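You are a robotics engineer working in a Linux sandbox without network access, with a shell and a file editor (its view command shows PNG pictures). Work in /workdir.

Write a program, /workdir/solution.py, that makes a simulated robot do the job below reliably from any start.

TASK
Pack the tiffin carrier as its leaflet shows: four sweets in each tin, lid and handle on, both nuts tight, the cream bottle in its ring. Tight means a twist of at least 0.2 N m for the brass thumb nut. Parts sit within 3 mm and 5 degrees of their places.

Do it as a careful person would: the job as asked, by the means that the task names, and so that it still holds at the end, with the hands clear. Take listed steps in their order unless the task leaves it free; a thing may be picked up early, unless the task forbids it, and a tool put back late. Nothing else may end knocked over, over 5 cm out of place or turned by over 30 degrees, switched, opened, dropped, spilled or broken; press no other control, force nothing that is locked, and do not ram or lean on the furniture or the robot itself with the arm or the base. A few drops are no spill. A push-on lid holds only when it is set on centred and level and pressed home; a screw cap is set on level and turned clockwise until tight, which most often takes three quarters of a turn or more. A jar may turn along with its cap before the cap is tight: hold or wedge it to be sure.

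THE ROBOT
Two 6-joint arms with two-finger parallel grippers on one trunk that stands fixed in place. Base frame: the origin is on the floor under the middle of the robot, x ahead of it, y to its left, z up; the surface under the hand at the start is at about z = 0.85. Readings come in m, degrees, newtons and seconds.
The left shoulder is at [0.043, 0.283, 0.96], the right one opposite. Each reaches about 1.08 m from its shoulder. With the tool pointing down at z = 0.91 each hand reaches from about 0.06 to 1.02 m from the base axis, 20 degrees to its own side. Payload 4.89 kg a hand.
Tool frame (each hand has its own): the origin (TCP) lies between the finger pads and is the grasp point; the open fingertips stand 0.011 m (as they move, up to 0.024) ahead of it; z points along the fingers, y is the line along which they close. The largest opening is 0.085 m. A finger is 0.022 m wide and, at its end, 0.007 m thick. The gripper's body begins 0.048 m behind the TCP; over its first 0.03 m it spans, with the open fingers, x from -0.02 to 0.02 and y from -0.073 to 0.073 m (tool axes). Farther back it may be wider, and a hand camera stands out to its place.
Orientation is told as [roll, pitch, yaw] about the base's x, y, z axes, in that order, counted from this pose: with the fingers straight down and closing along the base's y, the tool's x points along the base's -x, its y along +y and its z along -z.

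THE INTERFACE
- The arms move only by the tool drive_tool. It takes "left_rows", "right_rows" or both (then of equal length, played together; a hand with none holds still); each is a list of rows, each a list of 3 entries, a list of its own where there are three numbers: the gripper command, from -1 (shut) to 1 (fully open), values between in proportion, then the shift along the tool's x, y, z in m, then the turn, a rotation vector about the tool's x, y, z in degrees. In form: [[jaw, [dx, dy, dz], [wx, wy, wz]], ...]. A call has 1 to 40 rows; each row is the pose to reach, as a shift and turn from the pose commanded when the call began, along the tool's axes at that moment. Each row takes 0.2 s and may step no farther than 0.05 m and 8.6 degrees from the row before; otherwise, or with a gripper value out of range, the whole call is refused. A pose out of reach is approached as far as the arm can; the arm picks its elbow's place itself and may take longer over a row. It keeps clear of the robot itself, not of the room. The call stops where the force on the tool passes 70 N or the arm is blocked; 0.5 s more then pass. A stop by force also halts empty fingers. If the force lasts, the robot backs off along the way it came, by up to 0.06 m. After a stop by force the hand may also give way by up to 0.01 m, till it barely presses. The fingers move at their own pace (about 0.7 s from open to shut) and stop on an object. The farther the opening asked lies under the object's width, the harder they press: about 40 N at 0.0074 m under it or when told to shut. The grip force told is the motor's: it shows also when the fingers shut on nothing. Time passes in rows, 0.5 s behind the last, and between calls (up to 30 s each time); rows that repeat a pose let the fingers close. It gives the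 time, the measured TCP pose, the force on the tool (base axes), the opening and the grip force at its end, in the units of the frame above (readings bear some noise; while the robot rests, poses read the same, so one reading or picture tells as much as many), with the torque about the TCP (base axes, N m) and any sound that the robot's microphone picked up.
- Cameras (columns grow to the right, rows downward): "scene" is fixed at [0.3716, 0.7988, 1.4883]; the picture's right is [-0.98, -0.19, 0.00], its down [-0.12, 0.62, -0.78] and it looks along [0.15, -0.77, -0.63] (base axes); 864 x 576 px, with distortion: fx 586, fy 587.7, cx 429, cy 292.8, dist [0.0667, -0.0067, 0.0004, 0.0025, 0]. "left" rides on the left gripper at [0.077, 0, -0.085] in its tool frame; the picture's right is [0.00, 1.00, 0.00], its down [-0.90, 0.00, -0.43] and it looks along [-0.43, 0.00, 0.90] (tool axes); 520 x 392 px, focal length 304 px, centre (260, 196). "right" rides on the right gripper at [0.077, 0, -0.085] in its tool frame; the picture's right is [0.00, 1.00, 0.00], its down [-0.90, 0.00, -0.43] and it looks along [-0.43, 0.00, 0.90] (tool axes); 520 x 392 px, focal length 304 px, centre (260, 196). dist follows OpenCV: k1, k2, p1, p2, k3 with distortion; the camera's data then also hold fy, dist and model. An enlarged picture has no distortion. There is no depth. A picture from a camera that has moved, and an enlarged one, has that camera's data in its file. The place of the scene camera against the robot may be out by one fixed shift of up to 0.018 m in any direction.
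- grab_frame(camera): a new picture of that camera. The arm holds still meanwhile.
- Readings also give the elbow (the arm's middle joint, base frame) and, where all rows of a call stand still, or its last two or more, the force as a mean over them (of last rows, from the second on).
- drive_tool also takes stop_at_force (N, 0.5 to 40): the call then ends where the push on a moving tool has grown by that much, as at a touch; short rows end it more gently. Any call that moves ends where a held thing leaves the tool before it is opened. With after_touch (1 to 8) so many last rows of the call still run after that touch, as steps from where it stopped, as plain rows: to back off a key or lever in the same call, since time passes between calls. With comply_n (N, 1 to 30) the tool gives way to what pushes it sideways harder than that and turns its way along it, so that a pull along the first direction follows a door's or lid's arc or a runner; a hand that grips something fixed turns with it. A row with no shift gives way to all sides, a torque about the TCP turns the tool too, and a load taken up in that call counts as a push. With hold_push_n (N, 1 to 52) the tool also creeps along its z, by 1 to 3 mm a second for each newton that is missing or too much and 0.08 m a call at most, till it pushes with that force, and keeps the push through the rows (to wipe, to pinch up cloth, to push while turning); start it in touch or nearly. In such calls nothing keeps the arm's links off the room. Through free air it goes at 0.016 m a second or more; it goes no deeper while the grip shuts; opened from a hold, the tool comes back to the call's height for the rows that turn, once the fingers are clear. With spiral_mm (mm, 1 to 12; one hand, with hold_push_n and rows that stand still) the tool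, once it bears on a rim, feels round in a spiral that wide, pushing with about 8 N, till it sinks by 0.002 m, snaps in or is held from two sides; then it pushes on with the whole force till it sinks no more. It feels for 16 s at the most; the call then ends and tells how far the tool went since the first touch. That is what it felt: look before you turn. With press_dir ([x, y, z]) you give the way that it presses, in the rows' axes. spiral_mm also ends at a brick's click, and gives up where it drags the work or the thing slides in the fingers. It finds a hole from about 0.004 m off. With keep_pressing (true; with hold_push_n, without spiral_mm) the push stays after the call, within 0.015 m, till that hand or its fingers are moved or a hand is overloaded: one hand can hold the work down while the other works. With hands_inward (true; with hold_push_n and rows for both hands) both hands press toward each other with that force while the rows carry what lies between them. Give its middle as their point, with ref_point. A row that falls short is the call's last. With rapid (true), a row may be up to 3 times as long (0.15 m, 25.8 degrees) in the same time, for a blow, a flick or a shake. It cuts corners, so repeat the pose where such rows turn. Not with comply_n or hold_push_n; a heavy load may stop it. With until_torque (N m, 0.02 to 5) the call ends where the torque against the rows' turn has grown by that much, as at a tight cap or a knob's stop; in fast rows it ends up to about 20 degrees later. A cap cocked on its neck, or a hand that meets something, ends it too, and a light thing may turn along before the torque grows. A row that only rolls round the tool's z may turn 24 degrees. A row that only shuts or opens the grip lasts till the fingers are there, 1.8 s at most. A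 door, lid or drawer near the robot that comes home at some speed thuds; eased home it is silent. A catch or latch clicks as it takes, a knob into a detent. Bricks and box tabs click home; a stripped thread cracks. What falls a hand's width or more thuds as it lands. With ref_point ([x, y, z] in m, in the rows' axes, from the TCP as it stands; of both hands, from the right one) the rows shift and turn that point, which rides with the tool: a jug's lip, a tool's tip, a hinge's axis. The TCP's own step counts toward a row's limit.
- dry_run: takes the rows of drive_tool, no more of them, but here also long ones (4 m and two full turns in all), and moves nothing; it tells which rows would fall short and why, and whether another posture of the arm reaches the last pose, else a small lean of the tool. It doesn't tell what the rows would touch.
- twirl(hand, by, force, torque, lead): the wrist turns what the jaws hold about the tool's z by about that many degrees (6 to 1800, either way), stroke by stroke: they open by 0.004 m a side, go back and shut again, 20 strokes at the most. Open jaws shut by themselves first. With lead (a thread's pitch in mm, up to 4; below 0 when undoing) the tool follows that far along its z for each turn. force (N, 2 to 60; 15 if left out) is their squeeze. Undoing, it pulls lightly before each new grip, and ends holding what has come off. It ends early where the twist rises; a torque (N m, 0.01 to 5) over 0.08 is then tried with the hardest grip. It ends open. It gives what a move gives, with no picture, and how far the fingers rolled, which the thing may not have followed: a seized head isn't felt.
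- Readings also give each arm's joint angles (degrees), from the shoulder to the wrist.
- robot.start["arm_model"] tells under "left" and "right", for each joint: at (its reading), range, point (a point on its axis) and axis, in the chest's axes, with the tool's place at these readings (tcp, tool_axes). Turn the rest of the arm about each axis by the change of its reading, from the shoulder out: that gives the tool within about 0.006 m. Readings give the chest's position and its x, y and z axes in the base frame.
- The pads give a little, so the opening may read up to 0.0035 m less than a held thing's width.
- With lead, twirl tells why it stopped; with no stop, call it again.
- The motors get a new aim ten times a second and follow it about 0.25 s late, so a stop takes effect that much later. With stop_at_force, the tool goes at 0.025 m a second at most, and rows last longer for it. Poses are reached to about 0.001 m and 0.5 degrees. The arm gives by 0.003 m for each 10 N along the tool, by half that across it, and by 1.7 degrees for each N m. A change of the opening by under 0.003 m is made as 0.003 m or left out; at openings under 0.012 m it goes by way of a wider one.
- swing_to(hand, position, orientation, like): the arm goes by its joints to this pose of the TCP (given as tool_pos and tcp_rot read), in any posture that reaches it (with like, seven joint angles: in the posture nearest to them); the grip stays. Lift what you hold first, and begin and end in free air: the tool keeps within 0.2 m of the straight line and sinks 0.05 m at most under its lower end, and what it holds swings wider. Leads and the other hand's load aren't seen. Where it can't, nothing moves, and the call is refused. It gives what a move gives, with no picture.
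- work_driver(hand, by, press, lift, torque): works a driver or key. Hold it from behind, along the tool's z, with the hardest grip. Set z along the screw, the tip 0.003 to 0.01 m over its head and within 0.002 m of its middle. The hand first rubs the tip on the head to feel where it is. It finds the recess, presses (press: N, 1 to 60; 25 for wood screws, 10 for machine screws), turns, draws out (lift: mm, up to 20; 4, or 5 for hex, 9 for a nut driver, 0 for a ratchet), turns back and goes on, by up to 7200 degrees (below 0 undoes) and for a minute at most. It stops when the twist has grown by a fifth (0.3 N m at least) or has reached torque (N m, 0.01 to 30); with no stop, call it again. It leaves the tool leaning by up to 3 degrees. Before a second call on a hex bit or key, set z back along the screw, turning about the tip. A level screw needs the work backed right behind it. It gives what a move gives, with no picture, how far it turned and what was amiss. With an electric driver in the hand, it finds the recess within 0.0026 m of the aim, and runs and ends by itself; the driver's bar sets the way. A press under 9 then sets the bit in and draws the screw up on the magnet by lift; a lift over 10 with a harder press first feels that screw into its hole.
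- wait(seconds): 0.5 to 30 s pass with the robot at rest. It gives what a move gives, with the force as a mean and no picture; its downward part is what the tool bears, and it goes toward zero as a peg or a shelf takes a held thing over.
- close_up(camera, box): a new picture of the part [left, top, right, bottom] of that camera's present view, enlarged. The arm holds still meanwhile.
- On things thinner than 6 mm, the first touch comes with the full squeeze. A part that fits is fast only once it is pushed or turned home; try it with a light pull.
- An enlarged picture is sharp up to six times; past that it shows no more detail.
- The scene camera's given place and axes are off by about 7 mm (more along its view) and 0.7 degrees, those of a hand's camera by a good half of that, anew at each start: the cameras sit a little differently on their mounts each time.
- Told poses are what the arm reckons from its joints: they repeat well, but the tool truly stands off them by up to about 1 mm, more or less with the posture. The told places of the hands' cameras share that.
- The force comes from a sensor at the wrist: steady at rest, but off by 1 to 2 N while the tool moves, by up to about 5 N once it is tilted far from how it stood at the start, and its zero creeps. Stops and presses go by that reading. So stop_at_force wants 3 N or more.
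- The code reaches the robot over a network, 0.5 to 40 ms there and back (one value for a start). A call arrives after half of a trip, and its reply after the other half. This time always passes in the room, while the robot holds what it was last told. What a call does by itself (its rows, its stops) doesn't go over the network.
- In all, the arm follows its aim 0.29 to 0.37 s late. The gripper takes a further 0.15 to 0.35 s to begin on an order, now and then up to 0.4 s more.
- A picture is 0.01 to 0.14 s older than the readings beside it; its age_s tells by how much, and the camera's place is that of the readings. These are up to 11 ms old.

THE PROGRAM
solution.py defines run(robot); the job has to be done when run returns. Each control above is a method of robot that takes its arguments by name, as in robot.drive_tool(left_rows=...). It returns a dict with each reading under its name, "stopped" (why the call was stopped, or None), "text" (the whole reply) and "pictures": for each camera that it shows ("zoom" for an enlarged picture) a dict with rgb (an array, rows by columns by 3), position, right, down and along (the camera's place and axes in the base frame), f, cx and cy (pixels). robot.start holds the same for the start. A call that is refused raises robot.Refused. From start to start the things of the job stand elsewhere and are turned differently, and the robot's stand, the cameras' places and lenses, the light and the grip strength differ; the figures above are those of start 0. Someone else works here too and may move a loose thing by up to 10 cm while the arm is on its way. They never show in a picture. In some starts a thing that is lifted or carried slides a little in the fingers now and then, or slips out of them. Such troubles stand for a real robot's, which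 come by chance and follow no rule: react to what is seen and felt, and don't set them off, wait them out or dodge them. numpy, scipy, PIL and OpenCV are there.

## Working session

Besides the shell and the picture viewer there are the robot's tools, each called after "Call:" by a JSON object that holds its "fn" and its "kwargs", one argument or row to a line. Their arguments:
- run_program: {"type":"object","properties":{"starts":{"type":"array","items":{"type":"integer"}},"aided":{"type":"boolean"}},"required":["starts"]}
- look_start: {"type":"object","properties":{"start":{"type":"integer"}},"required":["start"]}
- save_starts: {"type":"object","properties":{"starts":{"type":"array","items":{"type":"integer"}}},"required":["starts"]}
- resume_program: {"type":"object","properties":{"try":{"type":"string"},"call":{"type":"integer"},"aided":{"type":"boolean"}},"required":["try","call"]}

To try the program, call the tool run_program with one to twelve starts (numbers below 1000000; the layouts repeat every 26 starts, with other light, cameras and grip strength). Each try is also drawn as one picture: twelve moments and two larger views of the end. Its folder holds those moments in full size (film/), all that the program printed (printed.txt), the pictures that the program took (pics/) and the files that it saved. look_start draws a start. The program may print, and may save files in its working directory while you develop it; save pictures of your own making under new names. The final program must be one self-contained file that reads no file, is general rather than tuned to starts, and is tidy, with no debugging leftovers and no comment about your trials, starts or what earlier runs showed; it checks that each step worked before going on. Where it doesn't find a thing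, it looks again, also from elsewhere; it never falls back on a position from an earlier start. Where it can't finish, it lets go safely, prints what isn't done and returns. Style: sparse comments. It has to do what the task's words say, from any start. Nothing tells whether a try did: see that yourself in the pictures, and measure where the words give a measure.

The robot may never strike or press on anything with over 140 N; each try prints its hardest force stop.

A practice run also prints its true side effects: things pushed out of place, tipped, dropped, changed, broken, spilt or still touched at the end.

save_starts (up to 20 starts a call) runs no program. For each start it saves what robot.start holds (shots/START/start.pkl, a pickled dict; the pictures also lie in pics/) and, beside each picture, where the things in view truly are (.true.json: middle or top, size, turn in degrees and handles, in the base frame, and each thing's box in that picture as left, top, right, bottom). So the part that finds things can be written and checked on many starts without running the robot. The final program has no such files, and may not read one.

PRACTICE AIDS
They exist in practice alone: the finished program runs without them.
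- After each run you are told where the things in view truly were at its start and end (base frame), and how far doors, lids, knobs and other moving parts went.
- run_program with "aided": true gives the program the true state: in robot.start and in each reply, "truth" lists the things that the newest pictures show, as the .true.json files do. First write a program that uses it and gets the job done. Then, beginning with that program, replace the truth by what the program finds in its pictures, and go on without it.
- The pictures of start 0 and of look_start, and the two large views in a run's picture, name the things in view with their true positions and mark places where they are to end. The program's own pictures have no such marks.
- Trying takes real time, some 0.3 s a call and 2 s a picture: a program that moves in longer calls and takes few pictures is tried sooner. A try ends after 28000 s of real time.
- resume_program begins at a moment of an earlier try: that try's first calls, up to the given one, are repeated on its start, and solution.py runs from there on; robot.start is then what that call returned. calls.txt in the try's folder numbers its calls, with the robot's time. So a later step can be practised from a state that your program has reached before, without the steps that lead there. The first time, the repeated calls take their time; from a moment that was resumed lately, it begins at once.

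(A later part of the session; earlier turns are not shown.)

```bash
cd /workdir; cat src/00_head.py src/30_arm.py
```

```text
"""Packs the tiffin carrier: tins, sweets, lid, handle, nuts and bottle, guided by the hand cameras."""
import collections
import contextlib
import copy
import itertools
import re

import cv2
import numpy as np
from scipy.linalg import block_diag
from scipy.ndimage import gaussian_filter1d, maximum_filter
from scipy.spatial import cKDTree
from scipy.spatial.transform import Rotation

MM = 0.001
TABLE = 0.850
BOARD = 0.858
UP = np.array([0.0, 0.0, 1.0])
LEVEL = np.array([1.0, 1.0, 0.0])
DOWN = np.diag([-1.0, 1.0, -1.0])
PICTURE = np.array([520, 392])
CAMERA_AT = np.array([0.077, 0.0, -0.085])
CAMERA_AXES = np.array([[0, -0.90317, -0.42928], [1, 0, 0], [0, -0.42928, 0.90317]])


class Trouble(Exception):
    """A step did not work."""


# ---------------------------------------------------------------- geometry

def vec(*values):
    return np.array(values, float)


def norm(v):
    return np.linalg.norm(v, axis=-1)


def unit(v):
    return v / (norm(v)[..., None] + 1e-12)


def turn(rotvec):
    return Rotation.from_rotvec(rotvec, degrees=True).as_matrix()


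def turn_vector(R):
    return Rotation.from_matrix(R).as_rotvec(degrees=True)


def turn_onto(a, b):
    return turn(unit(np.cross(a, b)) * np.degrees(np.arccos(np.clip(a @ b, -1, 1))))


def spin(yaw):
    return turn([0, 0, yaw])


def heading(yaw):
    return vec(np.cos(np.radians(yaw)), np.sin(np.radians(yaw)), 0)


def bearing(v):
    return np.degrees(np.arctan2(v[1], v[0]))


def wrap(angle, period=360):
    return (angle + period / 2) % period - period / 2


def tilt_of(axis):
    return np.degrees(np.arccos(np.clip(axis[2], -1, 1)))


def lean_of(axis):
    """The rotation vector that tips the vertical onto this axis."""
    return unit(np.cross(UP, axis) + [1e-9, 0, 0]) * tilt_of(axis)


def tool_axes(yaw, lean=(0, 0, 0)):
    return turn(lean) @ spin(yaw) @ DOWN


def yaw_and_lean(R):
    lean = lean_of(-R[:, 2])
    return bearing(-(turn(-lean) @ R)[:, 0]), lean


class Pose:
    def __init__(self, p, R=np.eye(3)):
        self.p, self.R = np.array(p, float), np.array(R, float)

    def __matmul__(self, other):
        return Pose(self.p + self.R @ other.p, self.R @ other.R)

    def __call__(self, points):
        return points @ self.R.T + self.p

    def local(self, points):
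        return (points - self.p) @ self.R

    def inverse(self):
        return Pose(-self.p @ self.R, self.R.T)

    def shifted(self, shift):
        return Pose(self.p + shift, self.R)

    def raised(self, height):
        return self.shifted(UP * height)

    def at_height(self, z):
        return self.raised(z - self.p[2])

    def backed(self, distance):
        return self.shifted(-self.R[:, 2] * distance)

    def spun(self, yaw):
        return Pose(self.p, self.R @ spin(yaw))

    def gap(self, other):
        return norm(other.p - self.p), norm(turn_vector(self.R.T @ other.R))

    @property
    def axis(self):
        return self.R[:, 2]

    @property
    def tilt(self):
        return tilt_of(self.axis)

    @property
    def yaw(self):
        return bearing(self.R[:, 0])


MOUNT = Pose(CAMERA_AT, CAMERA_AXES)


def correction(six):
    return Pose(six[:3], Rotation.from_rotvec(six[3:]).as_matrix())



# ---------------------------------------------------------------- arms

ROOMY = 15 * MM


def room(boxes, pose, points):
    """The least distance, up to ROOMY, from the points to boxes that ride with pose."""
    local = pose.local(points)
    low, high = boxes[:, ::2], boxes[:, 1::2]
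    local = local[((local > low.min(0) - ROOMY) & (local < high.max(0) + ROOMY)).all(1), None]
    return norm(np.maximum(np.maximum(low - local, local - high), 0)).min(initial=ROOMY)


class Arm:
    """One arm with its gripper and camera. load is the thing it holds, posed in the tool frame."""

    def __init__(self, robot, side):
        self.robot, self.side = robot, side
        self.sign = 1 if side == 'left' else -1
        self.base = vec(*robot.start['chest position']) + robot.start['arm_model'][side]['point'][0]
        self.focal = robot.start['pictures'][side]['f']
        self.home = Pose([0.4, 0.47 * self.sign, 1.15], DOWN)
        self.fix, self.calibrated = np.zeros(6), False
        self.read(robot.start)
        self.aim = self.pose
        self.opening, self.steadying = 85 * MM, False
        self.other = self.load = self.hold = self.origin = self.gripped = self.bias = None

    def read(self, reply):
        def get(name):
            return np.array(reply[f'{self.side}_{name}'], float)
        if f'{self.side}_tool_pos' in reply:
            self.pose = Pose(get('tool_pos'), Rotation.from_euler('xyz', get('tcp_rot'), degrees=True).as_matrix() @ DOWN)
            self.force, self.torque = get('force'), get('ft_torque')
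            self.width, self.squeeze = float(get('grip_width')), float(get('finger_force'))
        return reply

    @property
    def parked(self):
        return self.aim.gap(self.home)[0] < 0.02

    def azimuth(self, pose):
        reach = (pose.backed(0.242).p - self.base)[:2]
        return bearing(reach) - np.degrees(np.arcsin(min(0.133 / norm(reach), 1)))

    def wrist(self, pose):
        """The middles of the two wrist joints and of the forearm's end."""
        across = heading(self.azimuth(pose) + 90)
        outer = pose.backed(0.242).p
        inner = outer - 0.1 * unit(np.cross(pose.axis, across))
        return np.array([outer, inner, inner - 0.133 * across])

    def wrist_turn(self, pose):
        return wrap(yaw_and_lean(pose.R)[0] - self.azimuth(pose))

    def stretch(self, pose):
        """The share of the arm's length that this pose needs."""
        return norm(self.wrist(pose)[2] - self.base) / 0.817

    def reaches(self, pose):
        return (0.3 < self.stretch(pose) < 0.985 and abs(self.wrist_turn(pose)) < 165 and pose.p[0] > 0.27
                and pose.axis @ heading(self.azimuth(pose)) > -0.39 and tilt_of(-pose.axis) < 49)

    def effort(self, pose):
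        """How awkward a pose is for this arm."""
        if not self.reaches(pose):
            return np.inf
        return abs(self.wrist_turn(pose)) / 25 + 200 * max(self.stretch(pose) - 0.88, 0) + 60 * max(-self.sign * pose.p[1], 0)

    def manages(self, pose):
        """Has the robot itself check a pose that lies near its body or at the end of its reach."""
        if min(pose.p[0], *self.wrist(pose)[:, 0]) > 0.33 and self.stretch(pose) < 0.96 or not self.other.parked:
            return True
        poses = self.path([self.lowered_to_reach(pose.raised(0.1), pose.p[2])], 0.1)[::-3][::-1] + [pose]
        short = re.search(r'fall short: row ([\d, ]+)', self.robot.dry_run(**self.rows(poses))['text'])
        return not short or int(re.findall(r'\d+', short[1])[-1]) < len(poses) - 1

    def lowered_to_reach(self, pose, lowest):
        while self.stretch(pose) > 0.98 and pose.p[2] > lowest:
            pose = pose.at_height(max(pose.p[2] - 3 * MM, lowest))
        return pose

    def clearance(self, pose, opening, obstacles, load=None):
        wrist = min(norm(obstacles - joint).min() for joint in self.wrist(pose)) - 0.065
        return min(wrist, room(gripper_boxes(opening), pose, obstacles),
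                   room(load.kind.boxes, pose @ load.pose, obstacles) if load else ROOMY)

    def droop(self, pose):
        """How far the hand and its load hang below the TCP."""
        points = np.vstack([corners(gripper_boxes(0))] + ([self.load.body] if self.load else []))
        return pose.p[2] - pose(points)[:, 2].min()

    def vantage(self, target, eye, lowest, yaw=0, aside=(0, 0)):
        """A tool pose whose camera looks at the target from eye, or from as near to it as the arm reaches."""
        sight = unit(tool_axes(yaw) @ CAMERA_AXES @ vec(*aside, 1))
        for back in np.arange(0, 0.5, 0.01):
            point = eye + back * unit((vec(0.4, self.base[1], 0) - eye) * LEVEL)
            point[2] = max(eye[2] - back, min(eye[2], lowest + 0.09))
            R = turn_onto(sight, unit(target - point)) @ tool_axes(yaw)
            pose = Pose(point - R @ CAMERA_AT, R)
            pose = pose.at_height(max(pose.p[2], lowest))
            if self.reaches(pose):
                return pose
        return None

    def path(self, goals, step, start=None):
        """Poses through the goals; the tool turns the way round that the wrist allows."""
        poses, a = [], start or self.aim
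        for b in goals:
            ends = [np.r_[q.p, self.azimuth(q) + self.wrist_turn(q), yaw_and_lean(q.R)[1]] for q in (a, b)]
            way = ends[1] - ends[0]
            count = int(max(norm(way[:3]) / step, np.hypot(way[3], norm(way[4:])) / 7.5)) + 1
            for s in ends[0] + np.arange(1, count + 1)[:, None] / count * way:
                poses.append(Pose(s[:3], tool_axes(s[3], s[4:])))
            a = b
        return poses

    def track(self, goal, share):
        """Rows count from the commanded pose, which is not told: follow it, and let the readings pull on it."""
        distance, angle = goal.gap(self.pose)
        share = 1 if distance > 8 * MM or angle > 3 else share
        self.aim = Pose(goal.p + share * (self.pose.p - goal.p),
                        goal.R @ turn(share * turn_vector(goal.R.T @ self.pose.R)))

    def rows(self, poses):
        jaw, rows, last = float(np.clip(self.opening / 0.0425 - 1, -1, 1)), [], np.zeros(3)
        for pose in poses:
            short = turn_vector(self.aim.R.T @ pose.R)
            last = min(short, short - 360 * unit(short), key=lambda way: norm(way - last))
            rows.append([jaw, self.aim.local(pose.p).tolist(), last.tolist()])
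        return {self.side + '_rows': rows}

    def play(self, poses, free=True, **options):
        """Drives through the poses. Returns why the motion was stopped, or None."""
        while poses:
            batch = list(itertools.takewhile(lambda q: self.aim.gap(q)[1] < 170, poses[:40]))
            reply = self.read(self.robot.drive_tool(**self.rows(batch), **options))
            if reply['stopped']:
                self.aim = self.pose
                return reply['stopped']
            self.track(batch[-1], 0.3 * free)
            poses = poses[len(batch):]
            if poses and batch[-1].gap(self.aim)[0] > 8 * MM:
                return 'out of reach'
        return None

    def move(self, *goals, step=0.045):
        stopped = self.play(self.path(goals + goals[-1:], step))
        distance, angle = goals[-1].gap(self.pose)
        if stopped or distance > 6 * MM or angle > 3:
            raise Trouble(f'the {self.side} arm did not arrive ({stopped or "out of reach"})')

    def touch(self, goal, force=3, step=4 * MM):
        """Moves gently towards the goal. Returns whether something was met on the way."""
        met = bool(self.play(self.path([goal], step), stop_at_force=force))
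        if self.load and self.empty():
            raise Trouble(f'the {self.load.kind.name} has slipped')
        return met

    def feel_for_hole(self):
        self.play([self.aim] * 2, hold_push_n=8, spiral_mm=2.5)
        self.aim = self.pose

    def grip(self, opening):
        self.opening = opening
        for _ in range(3):
            if not self.play([self.aim] * 5, free=False):
                break

    def twirl(self, angle, torque):
        """Screws down what lies between the jaws. Returns whether they met the torque."""
        rolled, stopped = 0, None
        for _ in range(4):
            if angle - rolled > 20 and not stopped:
                reply = self.read(self.robot.twirl(hand=self.side, by=angle - rolled, force=15, torque=torque, lead=PITCH / MM))
                rolled, stopped = rolled + abs(reply.get('fingers rolled', 0)), reply['stopped']
        self.aim, self.opening = self.pose, max(self.width, 39 * MM)
        return 'torque asked' in (stopped or '')

    def empty(self):
        """Whether the load is plainly gone; a soft one is too yielding to tell by the opening."""
        return not self.load.kind.soft and self.width < self.opening + 0.8 * MM

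    def holds_squarely(self):
        return abs(self.load.pose.p[0]) < 3 * MM and self.load.pose.tilt > 176

    def look(self, box=None):
        if box is None:
            picture = self.robot.grab_frame(camera=self.side)['pictures'][self.side]
        else:
            picture = self.robot.close_up(camera=self.side, box=[int(round(v)) for v in box])['pictures']['zoom']
        return View(picture, self.fix, self.width)

    def look_at(self, point, radius, past_load=True):
        """An enlarged picture of what lies within radius of the point."""
        d = (self.pose @ MOUNT @ correction(self.fix)).local(point)
        half = PICTURE / 2 * np.clip(radius / max(d[2], 0.01) * self.focal / (PICTURE[1] / 2), 1 / 6, 1)
        middle = np.clip(PICTURE / 2 + self.focal * d[:2] / max(d[2], 0.01), half, PICTURE - half)
        view = self.look(np.r_[middle - half, middle + half])
        return view.without(map(self.pose @ self.load.pose, self.load.kind.solids)) if self.load and past_load else view

    def pinch_gently(self, opening):
        """Closes a little farther each time until the fingers feel the sweet. The jaws make no small steps, so they back off."""
        self.grip(opening)
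        for tighter in vec(0.5, 1, 1.5, 2, 2.7, 3.5, 4.5, 5.5, 6.5) * MM:
            if self.squeeze > 0.25:
                break
            self.grip(opening + 4 * MM)
            self.grip(opening - tighter)

    def take(self, kind, pose, hold):
        self.hold, self.origin, self.load = hold, pose, Thing(kind, self.pose.inverse() @ pose)
        (self.pinch_gently if kind.soft else self.grip)(hold.shut)
        if kind.small:
            self.load.pose.p[1] = 0
            self.gripped = self.load.pose
            self.bias = self.load_seen()[0].p - self.gripped.p

    def load_seen(self):
        """The load's pose in the tool frame as a new picture shows it, and whether it shows there clearly."""
        kind, tool = self.load.kind, self.pose.R
        pose = self.pose @ (self.gripped if kind.small else self.load.pose)
        view = self.look_at(pose(kind.middle), kind.radius + 10 * MM, past_load=False)
        if kind.small:
            slides = np.outer(np.arange(-4, 11, 2) * MM, tool[:, 2])
            found = best_guess(kind.squashed(tool[:, 1] @ pose.R, self.width), [(pose, 1, (0.4, 0.6, 3, 0.1, 0.1, 0.1))],
                               [view], slides, tool)
            return self.pose.inverse() @ found.pose, found.score > 0.15
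        grip = self.pose(UP * 15 * MM)
        starts = [Pose(grip + R @ (pose.p - grip), R @ pose.R) for R in (turn(tool[:, 1] * pitch) for pitch in (0, -6, 6))]
        fits = [fit_large(kind.shape, start, [view], (3, 2, 3, 3, 3, 3), tool, 16) for start in starts]
        pose, share = max(fits, key=lambda entry: entry[1] + 0.04 * (entry is fits[0]))
        return self.pose.inverse() @ pose, share > 0.4

    def regard_load(self):
        """Measures how the load sits in the fingers now."""
        pose, clear = self.load_seen()
        if self.empty() or not clear:
            raise Trouble(f'the {self.load.kind.name} has slipped')
        self.load.pose = Pose(pose.p - self.bias, self.gripped.R) if self.load.kind.small else pose
```

Call:
{"fn": "run_program", "kwargs": {
  "starts": [102,107,114,188]
}}

```text
start 102: the program ran to its end; ended at 106 s after 135 calls; force stops 0; side effects: none; picture: runs/038_start102/film.png
truly, at the start (base frame, m): tiffin frame middle [0.591, -0.07, 0.945], turned -90.0 degrees; green tiffin tin middle [0.642, 0.323, 0.882], turned 156.0 degrees; coconut pudding middle [0.567, -0.413, 0.868], turned 90.0 degrees; coconut pudding middle [0.567, -0.347, 0.868], turned 107.0 degrees; coconut pudding middle [0.567, -0.281, 0.868], turned 124.0 degrees; coconut pudding middle [0.583, -0.212, 0.868], turned 53.0 degrees; yellow tiffin tin middle [0.62, 0.105, 0.882], turned 0.0 degrees; golden yolk sweet middle [0.627, -0.427, 0.871], turned -54.0 degrees; golden yolk sweet middle [0.631, -0.347, 0.871], turned 107.0 degrees; golden yolk sweet middle [0.653, -0.277, 0.871], turned -175.0 degrees; golden yolk sweet middle [0.656, -0.194, 0.871], turned 21.0 degrees; pink tiffin tin middle [0.458, -0.385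, 0.882], turned -90.0 degrees; flower dumpling middle [0.505, -0.269, 0.871], turned -83.0 degrees; flower dumpling middle [0.771, -0.36, 0.863], turned 47.0 degrees; flower dumpling middle [0.74, -0.277, 0.863], turned -18.0 degrees; flower dumpling middle [0.711, -0.184, 0.871], turned -76.0 degrees
truly, at the end (base frame, m): tiffin frame middle [0.591, -0.07, 0.945], turned -90.0 degrees; green tiffin tin middle [0.642, 0.323, 0.882], turned 156.0 degrees; coconut pudding middle [0.567, -0.413, 0.868], turned 90.0 degrees; coconut pudding middle [0.567, -0.347, 0.868], turned 107.0 degrees; coconut pudding middle [0.567, -0.281, 0.868], turned 124.0 degrees; coconut pudding middle [0.583, -0.212, 0.868], turned 53.0 degrees; yellow tiffin tin middle [0.62, 0.105, 0.882], turned 0.0 degrees; golden yolk sweet middle [0.627, -0.427, 0.871], turned -54.0 degrees; golden yolk sweet middle [0.631, -0.347, 0.871], turned 107.0 degrees; golden yolk sweet middle [0.653, -0.277, 0.871], turned -175.0 degrees; pink tiffin tin middle [0.458, -0.385, 0.882], turned -90.0 degrees; flower dumpling middle [0.505, -0.269, 0.871], turned -83.0 degrees; flower dumpling middle [0.771, -0.36, 0.863], turned 47.0 degrees; blue tiffin lid middle [0.461, 0.28, 0.869], turned 88.0 degrees; tiffin handle middle [0.435, -0.18, 0.887], turned -90.0 degrees; little cream bottle middle [0.415, 0.114, 0.895], turned -2.0 degrees
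Traceback (most recent call last):
  File "solution.py", line 2017, in run
    try: (EXPERIMENT or _run)(robot)
         ~~~~~~~~~~~~~~~~~~~~^^^^^^^
  File "solution.py", line 2049, in EXPERIMENT
    t0 = poll(44)['time']
         ~~~~~~~~^^^^^^^^
KeyError: 'time'

start 107: the program ran to its end; ended at 105 s after 137 calls; force stops 0; side effects: none; picture: runs/038_start107/film.png
truly, at the start (base frame, m): tiffin frame middle [0.691, -0.02, 0.945], turned -90.0 degrees; green tiffin tin middle [0.795, 0.352, 0.882], turned -48.0 degrees; coconut pudding middle [0.675, -0.308, 0.868], turned 161.0 degrees; coconut pudding middle [0.607, -0.216, 0.868], turned 9.0 degrees; coconut pudding middle [0.481, -0.185, 0.865], turned -26.0 degrees; coconut pudding middle [0.644, -0.144, 0.868], turned 13.0 degrees; yellow tiffin tin middle [0.72, 0.155, 0.882], turned 0.0 degrees; golden yolk sweet middle [0.731, -0.363, 0.871], turned 90.0 degrees; golden yolk sweet middle [0.864, -0.313, 0.863], turned 52.0 degrees; golden yolk sweet middle [0.715, -0.248, 0.871], turned 169.0 degrees; golden yolk sweet middle [0.731, -0.165, 0.871], turned 141.0 degrees; pink tiffin tin middle [0.514, -0.405, 0.882], turned -80.0 degrees; flower dumpling middle [0.795, -0.363, 0.871], turned 90.0 degrees; flower dumpling middle [0.795, -0.297, 0.871], turned 107.0 degrees; flower dumpling middle [0.807, -0.179, 0.871], turned 115.0 degrees; flower dumpling middle [0.843, -0.12, 0.865], turned 98.0 degrees
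truly, at the end (base frame, m): tiffin frame middle [0.691, -0.02, 0.945], turned -90.0 degrees; green tiffin tin middle [0.795, 0.352, 0.882], turned -48.0 degrees; coconut pudding middle [0.675, -0.308, 0.868], turned 161.0 degrees; coconut pudding middle [0.607, -0.216, 0.868], turned 9.0 degrees; coconut pudding middle [0.481, -0.185, 0.865], turned -26.0 degrees; coconut pudding middle [0.644, -0.144, 0.868], turned 13.0 degrees; yellow tiffin tin middle [0.72, 0.155, 0.882], turned 0.0 degrees; golden yolk sweet middle [0.731, -0.363, 0.871], turned 90.0 degrees; golden yolk sweet middle [0.864, -0.313, 0.863], turned 52.0 degrees; golden yolk sweet middle [0.715, -0.248, 0.871], turned 169.0 degrees; golden yolk sweet middle [0.731, -0.165, 0.871], turned 141.0 degrees; pink tiffin tin middle [0.514, -0.405, 0.882], turned -80.0 degrees; flower dumpling middle [0.795, -0.363, 0.871], turned 90.0 degrees; flower dumpling middle [0.795, -0.297, 0.871], turned 107.0 degrees; flower dumpling middle [0.807, -0.179, 0.871], turned 115.0 degrees; flower dumpling middle [0.843, -0.12, 0.865], turned 98.0 degrees
Traceback (most recent call last):
  File "solution.py", line 2017, in run
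    try: (EXPERIMENT or _run)(robot)
         ~~~~~~~~~~~~~~~~~~~~^^^^^^^
  File "solution.py", line 2049, in EXPERIMENT
    t0 = poll(44)['time']
         ~~~~~~~~^^^^^^^^
KeyError: 'time'

start 114: the program ran to its end; ended at 107 s after 135 calls; force stops 0; side effects: none; picture: runs/038_start114/film.png
truly, at the start (base frame, m): tiffin frame middle [0.591, -0.02, 0.945], turned -90.0 degrees; green tiffin tin middle [0.692, 0.336, 0.882], turned -106.0 degrees; coconut pudding middle [0.567, -0.363, 0.868], turned 90.0 degrees; coconut pudding middle [0.559, -0.308, 0.868], turned 40.0 degrees; coconut pudding middle [0.392, 0.004, 0.868], turned 125.0 degrees; coconut pudding middle [0.567, -0.165, 0.868], turned 141.0 degrees; yellow tiffin tin middle [0.62, 0.155, 0.882], turned 0.0 degrees; golden yolk sweet middle [0.603, -0.433, 0.867], turned 168.0 degrees; golden yolk sweet middle [0.631, -0.297, 0.871], turned 107.0 degrees; golden yolk sweet middle [0.642, -0.233, 0.871], turned 33.0 degrees; golden yolk sweet middle [0.651, -0.15, 0.871], turned 108.0 degrees; pink tiffin tin middle [0.416, -0.339, 0.882], turned -73.0 degrees; flower dumpling middle [0.676, -0.378, 0.871], turned 54.0 degrees; flower dumpling middle [0.695, -0.297, 0.871], turned 107.0 degrees; flower dumpling middle [0.74, -0.184, 0.865], turned -63.0 degrees; flower dumpling middle [0.739, -0.126, 0.863], turned -88.0 degrees
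truly, at the end (base frame, m): tiffin frame middle [0.591, -0.02, 0.945], turned -90.0 degrees; green tiffin tin middle [0.692, 0.336, 0.882], turned -106.0 degrees; coconut pudding middle [0.567, -0.363, 0.868], turned 90.0 degrees; coconut pudding middle [0.559, -0.308, 0.868], turned 40.0 degrees; coconut pudding middle [0.392, 0.004, 0.868], turned 125.0 degrees; coconut pudding middle [0.567, -0.165, 0.868], turned 141.0 degrees; yellow tiffin tin middle [0.62, 0.155, 0.882], turned 0.0 degrees; golden yolk sweet middle [0.631, -0.297, 0.871], turned 107.0 degrees; golden yolk sweet middle [0.642, -0.233, 0.871], turned 33.0 degrees; golden yolk sweet middle [0.651, -0.15, 0.871], turned 108.0 degrees; pink tiffin tin middle [0.416, -0.339, 0.882], turned -73.0 degrees; blue tiffin lid middle [0.43, 0.382, 0.868], turned -80.0 degrees; tiffin handle middle [0.435, -0.13, 0.887], turned -90.0 degrees; little cream bottle middle [0.396, -0.102, 0.895], turned -6.0 degrees; brass thumb nut middle [0.472, 0.068, 0.868], turned -55.0 degrees; brass thumb nut middle [0.507, -0.193, 0.868], turned 133.0 degrees
Traceback (most recent call last):
  File "solution.py", line 2017, in run
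    try: (EXPERIMENT or _run)(robot)
         ~~~~~~~~~~~~~~~~~~~~^^^^^^^
  File "solution.py", line 2049, in EXPERIMENT
    t0 = poll(44)['time']
         ~~~~~~~~^^^^^^^^
KeyError: 'time'

start 188: the program ran to its end; ended at 107 s after 134 calls; force stops 0; side effects: none; picture: runs/038_start188/film.png
truly, at the start (base frame, m): tiffin frame middle [0.639, -0.025, 0.945], turned -90.0 degrees; green tiffin tin middle [0.734, 0.325, 0.882], turned -8.0 degrees; coconut pudding middle [0.642, -0.371, 0.868], turned -21.0 degrees; coconut pudding middle [0.619, -0.295, 0.868], turned 80.0 degrees; coconut pudding middle [0.544, -0.218, 0.868], turned -159.0 degrees; coconut pudding middle [0.428, -0.154, 0.865], turned 149.0 degrees; yellow tiffin tin middle [0.668, 0.15, 0.882], turned 0.0 degrees; golden yolk sweet middle [0.619, -0.23, 0.871], turned -151.0 degrees; golden yolk sweet middle [0.819, -0.3, 0.863], turned -147.0 degrees; golden yolk sweet middle [0.678, -0.236, 0.871], turned 124.0 degrees; golden yolk sweet middle [0.662, -0.172, 0.871], turned -173.0 degrees; pink tiffin tin middle [0.505, -0.34, 0.882], turned -90.0 degrees; flower dumpling middle [0.745, -0.404, 0.871], turned 13.0 degrees; flower dumpling middle [0.742, -0.302, 0.871], turned 107.0 degrees; flower dumpling middle [0.742, -0.236, 0.871], turned 124.0 degrees; flower dumpling middle [0.78, -0.126, 0.867], turned 117.0 degrees
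truly, at the end (base frame, m): tiffin frame middle [0.639, -0.025, 0.945], turned -90.0 degrees; green tiffin tin middle [0.734, 0.325, 0.882], turned -8.0 degrees; coconut pudding middle [0.642, -0.371, 0.868], turned -21.0 degrees; coconut pudding middle [0.619, -0.295, 0.868], turned 80.0 degrees; coconut pudding middle [0.544, -0.218, 0.868], turned -159.0 degrees; coconut pudding middle [0.428, -0.154, 0.865], turned 149.0 degrees; yellow tiffin tin middle [0.668, 0.15, 0.882], turned 0.0 degrees; golden yolk sweet middle [0.619, -0.23, 0.871], turned -151.0 degrees; golden yolk sweet middle [0.819, -0.3, 0.863], turned -147.0 degrees; golden yolk sweet middle [0.678, -0.236, 0.871], turned 124.0 degrees; pink tiffin tin middle [0.505, -0.34, 0.882], turned -90.0 degrees; flower dumpling middle [0.745, -0.404, 0.871], turned 13.0 degrees; flower dumpling middle [0.742, -0.302, 0.871], turned 107.0 degrees; flower dumpling middle [0.742, -0.236, 0.871], turned 124.0 degrees; blue tiffin lid middle [0.488, 0.35, 0.869], turned -69.0 degrees; tiffin handle middle [0.483, -0.135, 0.887], turned -90.0 degrees
Traceback (most recent call last):
  File "solution.py", line 2017, in run
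    try: (EXPERIMENT or _run)(robot)
         ~~~~~~~~~~~~~~~~~~~~^^^^^^^
  File "solution.py", line 2049, in EXPERIMENT
    t0 = poll(44)['time']
         ~~~~~~~~^^^^^^^^
KeyError: 'time'
```

```bash
cd /workdir; cat src/40_cell.py
```

```text
# ---------------------------------------------------------------- the work place

POSSIBLE, LIKELY = 0.25, 0.3


def surroundings():
    """Keep-out points in the board's frame: its edge, the leaning leaflet and the clutter at both ends."""
    wall = block((0, 0), (-600, 600), (0, 280), step=10)
    wall[:, 0] = 218 * MM + (wall[:, 2] + 8 * MM) * np.tan(np.radians(30))
    edge = [block((x, x), (-400, 400), (0, 0)) for x in (165, -165)] + [block((-165, 165), (y, y), (0, 0)) for y in (400, -400)]
    ends = [block((0, 250), (515, 515), (0, 130), step=10), block((90, 240), (-530, -422), (18, 18), step=10),
            block((245, 245), (-540, -290), (0, 55), step=10)]
    return np.unique(np.vstack([wall] + edge + ends), axis=0)


def cheapest(options, penalty, allowed=lambda option: True):
    """The allowed (cost, option) that is cheapest once its penalty is added."""
    best = np.inf, None
    for cost, option in sorted(options, key=lambda entry: entry[0]):
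        if cost >= best[0]:
            break
        total = cost + penalty(option)
        if total < best[0] and allowed(option):
            best = total, option
    return best


class Carrier:
    """The frame with what has been packed so far; those things are posed in the frame's own axes."""

    def __init__(self):
        self.pose = None
        self.layers = [Thing(BASE, Pose([0, 0, 0]))]
        self.sweets, self.nuts, self.tight, self.bottle = {}, {}, False, None

    @property
    def top(self):
        return self.layers[-1]

    @property
    def top_pose(self):
        return self.pose @ self.top.pose

    @property
    def height(self):
        return BOARD + max(ROD_TOP, self.top.body[:, 2].max())

    @property
    def free_slots(self):
        return [slot for slot in SLOTS if slot not in self.sweets] if self.top.kind in TINS else []

    @property
    def filling(self):
        return SWEETS[TINS.index(self.top.kind)]

    @property
    def body(self):
        fitted = [thing.body for thing in self.layers + list(self.nuts.values()) + [self.bottle] if thing]
        return self.pose(np.vstack(fitted + [self.top.pose(thing.body) for thing in self.sweets.values()]))

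    @property
    def bare_rods(self):
        return [side for side in (1, -1) if side not in self.nuts]

    def outline(self):
        if self.top.kind in TINS:
            return tin_outline(self.free_slots)
        return HANDLE_ON_LID if self.top.kind is YOKE else self.top.kind.shape

    def carries(self, thing):
        return norm(self.pose.local(thing.middle)[:2]) < 70 * MM

    def follow(self, top):
        """Places the frame under its top layer, which was seen at this pose."""
        frame = top @ self.top.pose.inverse()
        self.pose = Pose([*(top.p - frame.R @ (self.top.pose.p * LEVEL))[:2], BOARD], spin(frame.yaw))

    def measure(self, views, slack=(3, 3, 1, 0.3, 0.3, 2), least=0.4):
        """Fits the top layer, from all round if the carrier seems to have shifted, and then the rods."""
        views = [view.without(self.pose(nut.body) for nut in self.nuts.values()) for view in views]
        top, share = fit(self.outline(), self.top_pose, views, slack, (5, 2.5, 1.2))
        if share < 0.7:
            starts = [top] + [self.top_pose.shifted(7 * MM * heading(yaw)) for yaw in range(0, 360, 60)]
            fits = [fit(self.outline(), start, views, (4, 4, *slack[2:5], 4), (5, 5, 2.5, 1.2)) for start in starts]
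            top, share = max([(top, share)] + [entry for entry in fits if entry[1] > share + 0.12], key=lambda entry: entry[1])
        if share < least:
            raise Trouble('the carrier is not where it was')
        self.follow(top)
        if self.bare_rods:
            rods = rods_outline(np.clip(self.top.body[:, 2].max() / MM + 2, 120, 166), self.bare_rods)
            self.pose, _ = fit(rods, self.pose, views, (0.8, 0.8, 0.3, 0.01, 0.01, 0.5), (2.5, 1.2))
        if self.top.kind is not BASE:
            self.top.pose = self.pose.inverse() @ top


class Cell:
    """Knows where things are, and moves the arms among them."""

    def __init__(self, robot):
        self.arms = [Arm(robot, 'left'), Arm(robot, 'right')]
        self.arms[0].other, self.arms[1].other = self.arms[::-1]
        self.carrier, self.loose, self.board, self.surveys = Carrier(), [], None, 0

    def obstacles(self, near, radius=0.4, without=None):
        if self.board is None:
            return vec(0, 0, 0)[None]
        groups = [self.board.pose(SURROUNDINGS)] + [thing.body for thing in self.loose if thing is not without and thing.score > POSSIBLE]
        points = np.vstack(groups + ([self.carrier.body] if self.carrier.pose else []))
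        return points[norm((points - near)[:, :2]) < radius]

    def route(self, arm, goal, pull):
        """Up, across and down, drawn in towards the arm's base by pull; lower where the arm would not reach."""
        ends = arm.aim, goal
        height = self.carrier.height + 14 * MM + max(map(arm.droop, ends))
        inward = [q.shifted(pull * unit((arm.base - q.p) * LEVEL)) for q in ends if pull]
        high = [q.at_height(max(q.p[2], height)) for q in (arm.aim, *inward, goal)]
        return [arm.lowered_to_reach(q, min(q.p[2] for q in ends)) for q in high[:1] + arm.path(high[1:], 0.04, high[0])]

    def park(self, arm):
        if not arm.parked and not arm.steadying:
            self.travel(arm, arm.home)

    def go(self, arm, goal, opening=None):
        self.park(arm.other)
        if opening is not None:
            arm.opening = opening
        self.travel(arm, goal)

    def travel(self, arm, goal):
        obstacles = self.obstacles((arm.aim.p + goal.p) / 2, norm(goal.p - arm.aim.p) / 2 + 0.5)

        def tightness(route):
            least = min(arm.clearance(q, max(arm.width, arm.opening), obstacles, arm.load) for q in route[1:-1] or route)
            return 1 / least - 1 / ROOMY if least > 2.5 * MM else np.inf

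        _, route = cheapest([(200 * pull, self.route(arm, goal, pull)) for pull in (0, 0.06, 0.12, 0.2)], tightness)
        if route is None:
            raise Trouble('there is no free way')
        up = route[:1] * 2 if route[0].p[2] > arm.aim.p[2] + MM else []
        over = route[-1:] * 2 if route[-1].p[2] > goal.p[2] + MM else []
        arm.move(*up, *route[1:-1], *over, goal)

    def view_from(self, arm, target, eye, **options):
        """Takes the camera to eye, or as near as it gets. Returns whether it came there."""
        pose = arm.vantage(target, eye, self.carrier.height + 40 * MM, **options)
        self.park(arm.other)
        if pose is None or not arm.manages(pose):
            return False
        try:
            self.go(arm, pose, None if arm.load else 85 * MM)
        except Trouble:
            return False
        return True

    def circle_round(self, arm, target, radius, count=3, without=None):
        """Enlarged views of the target from several sides where nothing stands in the way."""
        obstacles, views = self.obstacles(target, 0.25, without) - target, []
        height = max(self.carrier.height + 0.12 - target[2], 0.2)
        eyes = [vec(-back, side, height) for back, side in ((0.1, 0.1), (0.03, 0), (0.1, -0.1), (0.02, 0.13), (0.02, -0.13), (0.16, 0))]

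        def hidden(eye):
            along = obstacles @ unit(eye)
            return np.sum((along > 20 * MM) & (norm(np.cross(obstacles, unit(eye))) < 15 * MM)) > 40

        chosen = sorted(eyes, key=hidden)[:count]
        for eye in sorted(chosen, key=lambda eye: eye[1] * np.sign(target[1] - arm.aim.p[1])):
            if self.view_from(arm, target, target + eye):
                views.append(arm.look_at(target, radius))
        if not views:
            raise Trouble('a view is out of reach')
        return views

    def prepare(self):
        """Finds the board, and corrects each hand camera's mounting by looking at a tin from all round."""
        views = []
        for arm in self.arms:
            arm.move(arm.vantage(vec(0.54, 0.24 * arm.sign, BOARD), vec(0.42, 0.24 * arm.sign, 1.40), 1.2))
            views.append(arm.look())
        scene = Map(views)
        self.board = Board(scene)
        score, yaws = scene.match(TIN, range(0, 180, 10))
        cells = peaks(score * (self.board.inset(GRID) > -0.1), 0.1, 0.2)[:3]
        tins = [Pose(GRID[cell] + BOARD * UP, spin(yaws[cell])) for cell in cells]
        for arm in self.arms:
            tins.sort(key=lambda tin: norm(tin.p - self.board.pose(vec(0, 0.2 * arm.sign, 0))))
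            arm.calibrated = arm.calibrated or any(self.calibrate(arm, tin) for tin in tins)
            if not arm.calibrated:
                raise Trouble('no tin was seen')

    def calibrate(self, arm, tin):
        target, views = tin.p + 0.03 * UP, []
        for yaw, back, height, aside in ((0, 0.08, 0.40, (-0.4 * arm.sign, -0.25)), (-75, 0.06, 0.31, (0, 0)),
                                         (-60, 0.13, 0.27, (-0.3, -0.2)), (0, 0.05, 0.28, (0, 0)), (0, 0.24, 0.25, (0, 0)),
                                         (60, 0.13, 0.27, (0.3, -0.2)), (75, 0.06, 0.31, (0, 0))):
            if self.view_from(arm, target, target - back * heading(yaw) + height * UP, yaw=yaw, aside=aside):
                views.append(arm.look_at(target, 0.085))
        arm.fix[:] = 0
        tin, _ = fit(Outline(TIN_RIM), tin, views, (10, 10, 3, 2, 2, 0.01), (12, 6, 3), fix=arm.fix)
        return fit(TIN, tin, views, (3, 3, 3, 2, 2, 10), (4, 2, 1, 0.6), fix=arm.fix)[1] > 0.7

    def survey(self):
        """Looks over the whole board, each time from somewhere else, and lists what lies about."""
        views, tiles = [], []
        dx, dy = ((0, 0), (-0.03, 0.06), (0.02, -0.05))[self.surveys % 3]
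        self.surveys += 1
        for arm in sorted(self.arms, key=lambda arm: arm.parked):
            for back, ahead, side in ((-0.16, -0.07, 0.08), (0.05, 0.11, 0.08), (0.05, 0.11, 0.36), (-0.16, -0.07, 0.36)):
                y = (side + dy) * arm.sign
                if self.view_from(arm, self.board.pose(vec(ahead, y, 0)), self.board.pose(vec(back + dx, y, 0.38))):
                    views.append(arm.look())
                    tiles += [arm.look((x, y, x + 200, y + 151)) for x in (0, 160, 320) for y in (0, 120, 240)]
        scene = Map(views)
        known = [thing.pose.p for thing in self.loose if thing.kind.small and thing.score > LIKELY]
        self.board, self.loose = Board(scene), []
        free = (self.board.inset(GRID) > -0.12) & (abs(self.board.pose.local(GRID)[..., 0]) < 0.235)
        self.find_large(scene, tiles, free)
        self.find_small(scene, tiles, free, known)

    def find_large(self, scene, tiles, free):
        def find(shape, yaws, area, base=BOARD):
            score, yaw = scene.match(shape, yaws, base)
            cell = np.unravel_index((score * area).argmax(), area.shape)
            if score[cell] < 0.3:
                return None
            pose = Pose(GRID[cell] + base * UP, spin(yaw[cell]))
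            views = [view for view in tiles if view.sees(pose(shape.table[:, :3])).mean() > 0.4]
            pose, share = fit_large(shape, pose, views or scene.views, (4, 4, 3, 3, 3, 5))
            return pose if share > 0.35 else None

        def claim(body):
            outline = cv2.convexHull(np.round((body[:, :2] - GRID[0, 0, :2]) / CELL).astype(np.int32))
            free[cv2.dilate(cv2.fillConvexPoly(np.zeros(free.shape, np.uint8), outline, 1), np.ones((5, 5))) > 0] = False

        carrier = self.carrier
        if carrier.top.kind is not BASE:
            top = carrier.top_pose
            near = norm((GRID - top.p) * LEVEL) < 0.13
            carrier.follow(find(carrier.outline(), top.yaw + np.arange(-40, 41, 5), near, top.p[2]) or top)
            claim(carrier.pose(FRAME_SOLIDS[0]))
        for kind in (TINS + [COVER, YOKE])[len(carrier.layers) - 1:]:
            if kind is YOKE and carrier.top.kind is BASE:
                frame = find(FRAME, range(45, 136, 5), free)
                if not frame:
                    raise Trouble('the frame was not seen')
                carrier.follow(frame)
                claim(frame(FRAME_SOLIDS[0]))
            pose = find(kind.shape, range(0, 180, 4 if kind is YOKE else 10), free)
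            if pose:
                self.loose.append(Thing(tin_kind(pose, scene.views) if kind in TINS else kind, pose))
                for solid in kind.solids:
                    claim(pose(solid))
        for solid in FRAME_SOLIDS:
            claim(carrier.pose(solid))

    def stances(self, spot):
        for tin in [thing.pose for thing in self.loose if thing.kind in TINS] + [self.carrier.top_pose] * (self.carrier.top.kind in TINS):
            if norm(tin.local(spot)[:2]) < 52 * MM:
                return [(axis, tin.p[2] + (9 if odds == 1 else 12) * MM, odds) for axis, odds in STANCES]
        return list(self.board.stances(spot))

    def find_small(self, scene, tiles, free, known):
        """Examines round outlines, red caps and the places where things were seen before."""
        caps = cv2.GaussianBlur(scene.colour(RED, BOARD + BOTTLE.height), (0, 0), 2)
        cells = peaks(caps * free, 0.045, 0.5)[:2] + peaks(scene.match(ROUND, [0])[0] * free, 0.045, 0.04)[:28]
        spots, found = [GRID[cell] + (BOARD + 12 * MM) * UP for cell in cells], []
        spots += [spot for spot in known if all(norm((spot - other) * LEVEL) > 8 * MM for other in spots)]
        for spot in spots:
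            views = [view for view in tiles if view.sees(spot + lattice(2 * MM)[::2] * 7).all()]
            views.sort(key=lambda view: norm(view.camera.p - spot))
            if views:
                found.append(identify(spot, views[:6], self.stances(spot)))
        for thing in sorted(found, key=lambda thing: -thing.score):
            if thing.score > 0.12 and all(norm(thing.middle - other.middle) > 20 * MM for other in self.loose):
                self.loose.append(thing)


SURROUNDINGS = surroundings()
```

```bash
cd /workdir; cat src/25_parts.py
```

```text
# ---------------------------------------------------------------- parts

def pinch(point, closing, approach, bite, width):
    """The tool pose whose fingertips pass this point by bite when they hold something this wide."""
    return Pose(point + approach * (bite - fingertip(width)), np.column_stack([np.cross(closing, approach), closing, approach]))


class Hold:
    """A way to hold a thing: the tool's pose, the thing's width there and the openings to come in and to grip with."""

    def __init__(self, pose, width, gap, pinched, cost):
        self.pose, self.width, self.cost = pose, width * MM, cost
        self.open, self.shut = (width + gap) * MM, max(width - pinched, 0) * MM


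class Kind:
    small = soft = False

    def __init__(self, name, shape, solids):
        self.name, self.shape, self.solids = name, shape, solids
        self.body = np.vstack(solids)
        self.boxes = np.array([np.column_stack([solid.min(0), solid.max(0)]).ravel() for solid in solids])
        self.middle = (self.body.min(0) + self.body.max(0)) / 2
        self.radius = norm(self.body - self.middle).max()


class Layer(Kind):
    """A part that slides down the rods. It comes to rest with its base at seat; its holes begin at eyelet."""

    def __init__(self, name, shape, solids, seat, eyelet, grips, hue=None):
        super().__init__(name, shape, solids)
        self.seat, self.eyelet, self.grips, self.hue = seat * MM, eyelet * MM, grips, hue

    def holds(self, pose):
        for point, across, bite, width, gap, cost in self.grips:
            for closing in (heading(across), -heading(across)):
                yield Hold(pose @ pinch(vec(*point) * MM, closing, -UP, bite * MM, width * MM), width, gap, 10, cost)


class Small(Kind):
    """A round part with a colour test for each face. Its grips (height, width, bite) are for standing and for lying."""
    small = True

    def __init__(self, name, shape, paints, grips, pinched, steady):
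        super().__init__(name, shape, [turned(shape.profile / MM)])
        self.paints, self.grips, self.pinched, self.steady = paints, grips, pinched, steady
        self.soft = shape in (SWEET, PUDDING)

    def odds(self, axis, usual):
        """How likely this stance is: a sweet seldom stands on its head, while a nut readily leans on its rim."""
        if self.soft and axis[2] < -0.5:
            return 0.75 * usual
        return 1 if self.shape is NUT and 40 < tilt_of(axis) < 50 else usual

    def squashed(self, direction, width):
        """This kind as it looks between fingers that are this far apart."""
        kind = copy.copy(self)
        if self.soft:
            kind.shape = copy.copy(self.shape)
            kind.shape.strain = np.eye(3) - np.outer(direction, direction) * np.interp(width / MM, [20, 30.5, 32], [0.42, 0.095, 0])
        return kind

    def closings(self, pose):
        """Lines along which the fingers may close, with their costs. A lying sweet that is taken askew turns in them."""
        if not 13 <= pose.tilt <= 165:
            return [(heading(yaw), 0) for yaw in range(0, 360, 10)]
        across = map(heading, bearing(pose.axis) + vec(90, -90, 75, -75, 105, -105))
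        across = [unit(line - pose.axis * (pose.axis @ line)) for line in across]
        askew = map(heading, range(0, 360, 20)) if self.soft and pose.tilt > 60 else ()
        return [(line, 60 * abs(line[2])) for line in across] + [(line, 120 + 60 * abs(line @ pose.axis)) for line in askew]

    def holds(self, pose):
        upright = pose.tilt < 13
        height, width, bite = self.grips[0 if upright else -1]
        point = pose.p + pose.axis * (height * MM - self.shape.height / 2)
        for (closing, cost), pitch in itertools.product(self.closings(pose), (0, 15, -15) if upright else range(-45, 46, 5)):
            approach = turn(closing * pitch) @ unit(closing * closing[2] - UP)
            slant = np.degrees(np.arccos(np.clip(-approach @ pose.axis, -1, 1)))
            for shallow, aside, gap in itertools.product((0, 3), (0, 5), (11, 7)):
                tool = pinch(point, closing, approach, (bite - shallow) * MM, width * MM)
                tool = tool.shifted(tool.R[:, 0] * np.copysign(aside * MM, tool.R[2, 0] + 1e-6))
                extra = (slant / 3 + 0.6 * aside) * (8 if upright else 1) + 2 * shallow + (11 - gap)
                yield Hold(tool, width, gap, self.pinched, cost + extra)


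def metal(hsv):
    return GREY(hsv) | WOOD(hsv)


def gleam(hsv):
    return BRASS(hsv) | (hsv[..., 2] > 0.8)


WALL_GRIPS = [(61 * heading(side * (90 + off)) + 48 * UP, side * (90 + off), 21, 3, 22, abs(off) / 3)
              for side in (1, -1) for off in range(-40, 41, 10)]
TINS = [Layer(f'{colour} tin', TIN, TIN_SOLIDS, 6 + 44 * k, 35, WALL_GRIPS, hue)
        for k, (colour, hue) in enumerate((('green', 88), ('yellow', 44), ('pink', 10)))]
COVER = Layer('lid', LID, LID_SOLIDS, 136.7, 6, [((0, 0, 19.8), off, 8.3, 50, 14, abs(off) / 5) for off in range(-90, 90, 15)])
YOKE = Layer('handle', HANDLE, HANDLE_SOLIDS, 146.2, 0,
             [((x, 0, 51), 90, bite, 16, 18, 19 - bite + abs(x)) for x in (0, 12, -12) for bite in (19, 14, 9)])
BASE = Kind('frame', FRAME, FRAME_SOLIDS)
SWEETS = [Small('coconut pudding', PUDDING, [GREEN, GREEN, GREEN, PALE], [(18, 33, 9)], 2.45, 20),
          Small('golden yolk sweet', SWEET, [WHITE, WHITE, AMBER, AMBER], [(18, 33, 9)], 2.05, 20),
          Small('flower dumpling', SWEET, [GREY, metal, PURPLE, PURPLE], [(18, 33, 9)], 2.2, 20)]
THUMB_NUT = Small('thumb nut', NUT, [BRASS, gleam] * 2 + [BRASS] * 3, [(10, 26.5, 6.5), (10, 26.5, 7.5)], 7, 20)
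CREAM = Small('cream bottle', BOTTLE, [WHITE, WHITE, WHITE, RED, RED], [(66, 20.5, 9), (40, 30, 11)], 4, 5)
SMALL = SWEETS + [THUMB_NUT, CREAM]


class Thing:
    def __init__(self, kind, pose, score=1.0):
        self.kind, self.pose, self.score = kind, pose, score

    @property
    def middle(self):
        return self.pose(self.kind.middle)

    @property
    def body(self):
        return self.pose(self.kind.body)


def fit_large(shape, start, views, slack, axes=np.eye(3), swing=90):
    """Fits a large part. Only the lugs tell how a tin or the lid is turned, so they are sought up to swing either way."""
    pose, share = fit(shape, start, views, slack, (6, 3, 1.5), axes)
    if shape in (TIN, LID):
        ears, step = (TIN_LUGS, 90) if shape is TIN else (LID_LUGS, 4)
        fits = [(fit(ears, pose.spun(yaw), views, (0.3, 0.3, 0.3, 0.2, 0.2, 2), (3, 1)), yaw)
                for yaw in wrap(np.arange(0, 180, step), 180) if abs(yaw) <= swing]
        (pose, _), _ = max(fits, key=lambda entry: entry[0][1] - 0.03 * (entry[1] != 0))
    return fit(shape, pose, views, (2, 2, 2, 2, 2, 2), (1.5, 0.8)) if share else (pose, share)


def tin_kind(pose, views):
    """Tells the tins apart by the hue of their outer wall."""
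    wall, hues = turned([(59, 20), (59, 32)]), [45.0]
    for view in views:
        facing = (unit(pose.local(view.camera.p) - wall) * unit(wall * LEVEL)).sum(1) > 0.35
        hues.extend(view.sample(view.colours(), view.project(pose(wall[facing & view.sees(pose(wall))])))[:, 0])
    return min(TINS, key=lambda kind: abs(np.median(wrap(np.array(hues) - 60)) + 60 - kind.hue))


def likeness(kind, pose, patches, shifts, blur):
    """How much the pictures look like this small part, by edges and colours, for each shift of its pose."""
    edges, faces = np.zeros((2, len(shifts))), np.zeros((len(kind.paints), 2, len(shifts)))
    for view in patches:
        eye = pose.local(view.camera.p)
        offsets = (view.project(pose.p + shifts) - view.project(pose.p))[:, None]
        points, tangent, _, _, shown = kind.shape.edges(eye)
        pixels = view.project(pose(points[shown]))
        along = doubled(view.project(pose(points[shown] + 1e-4 * tangent[shown])) - pixels)
        if blur not in view.cache:
            field = cv2.GaussianBlur(edge_field(view.cue('any'), 1.0, 0.02), (0, 0), 2 * blur)
            view.cache[blur] = np.dstack([field * view.clear[..., None], view.clear.astype(np.float32)])
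        found = view.sample(view.cache[blur], pixels + offsets)
        edges += (found[..., :2] * along).sum((1, 2)), found[..., 2].sum(1) * 0.7 + 15
        for total, test, points, area in zip(faces, kind.paints, *kind.shape.skin(eye)):
            if test not in view.cache:
                view.cache[test] = np.dstack([test(view.colours()) * view.clear, view.clear]).astype(np.float32)
            if area.any():
                pixels = view.project(pose(points[area > 0]))
                total += (area[area > 0] @ view.sample(view.cache[test], pixels + offsets)).T
    weight = np.sqrt(faces[:, 1]) + 1e-9
    return edges[0] / edges[1] * (faces[:, 0] / weight).sum(0) / weight.sum(0)


def lattice(reach, first=vec(1, 0, 0), second=vec(0, 1, 0)):
    steps = np.arange(-reach, reach + 1e-6, 2 * MM)
    return np.array([a * first + b * second for a in steps for b in steps])


def best_guess(kind, guesses, views, shifts, axes=np.eye(3)):
    """Of the guesses (pose, odds, slack) at a small part, each tried at all shifts, the one that fits the views best."""
    middle = guesses[0][0].p
    patches = [view.patch(middle, kind.radius + abs(shifts).max() + 14 * MM) for view in views]
    if not any((kind.paints[-2](view.colours()) * view.clear).sum() > 20 for view in patches):
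        return Thing(kind, guesses[0][0], 0)
    ranked, found = [], []
    for pose, odds, slack in guesses:
        score = likeness(kind, pose, patches, shifts, 1.0)
        ranked.append((odds * score.max(), pose.shifted(shifts[score.argmax()]), odds, slack))
    ranked.sort(key=lambda entry: -entry[0])
    tried = collections.Counter()
    for score, guess, odds, slack in ranked:
        tried[round(guess.tilt)] += 1
        if not found or score > 0.65 * ranked[0][0] and tried[round(guess.tilt)] <= 2:
            pose, _ = fit(kind.shape, guess, patches, slack, (2.5, 1.5), axes)
            found.append(Thing(kind, pose, odds * likeness(kind, pose, patches, np.zeros((1, 3)), 0.5)[0]))
    return max(found, key=lambda thing: thing.score)


def identify(spot, views, stances, kinds=SMALL, reach=10 * MM):
    """The small part, and its pose, that best explains what the views show near a spot."""
    found, stances = [], list(stances)
    for kind in kinds:
        guesses = [(Pose([*spot[:2], ground + kind.shape.depth(axis)], turn(lean_of(axis))), kind.odds(axis, odds),
                    (2, 2, 0.7, 0.5, 0.5, 0.5) if odds == 1 else (2, 2, 1.5, 8, 8, 8)) for axis, ground, odds in stances]
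        found.append(best_guess(kind, guesses, views, lattice(reach)))
    return max(found, key=lambda thing: thing.score)


def topped(sweet, views):
    """Whether the middle of a sweet's top is coloured. This tells it from an empty ring on a steel floor."""
    top = sweet.pose(lattice(2 * MM) + UP * sweet.kind.shape.height / 2)
    return all(np.median(view.sample(view.colours(), view.project(top))[:, 1]) > 0.24 for view in views)
```

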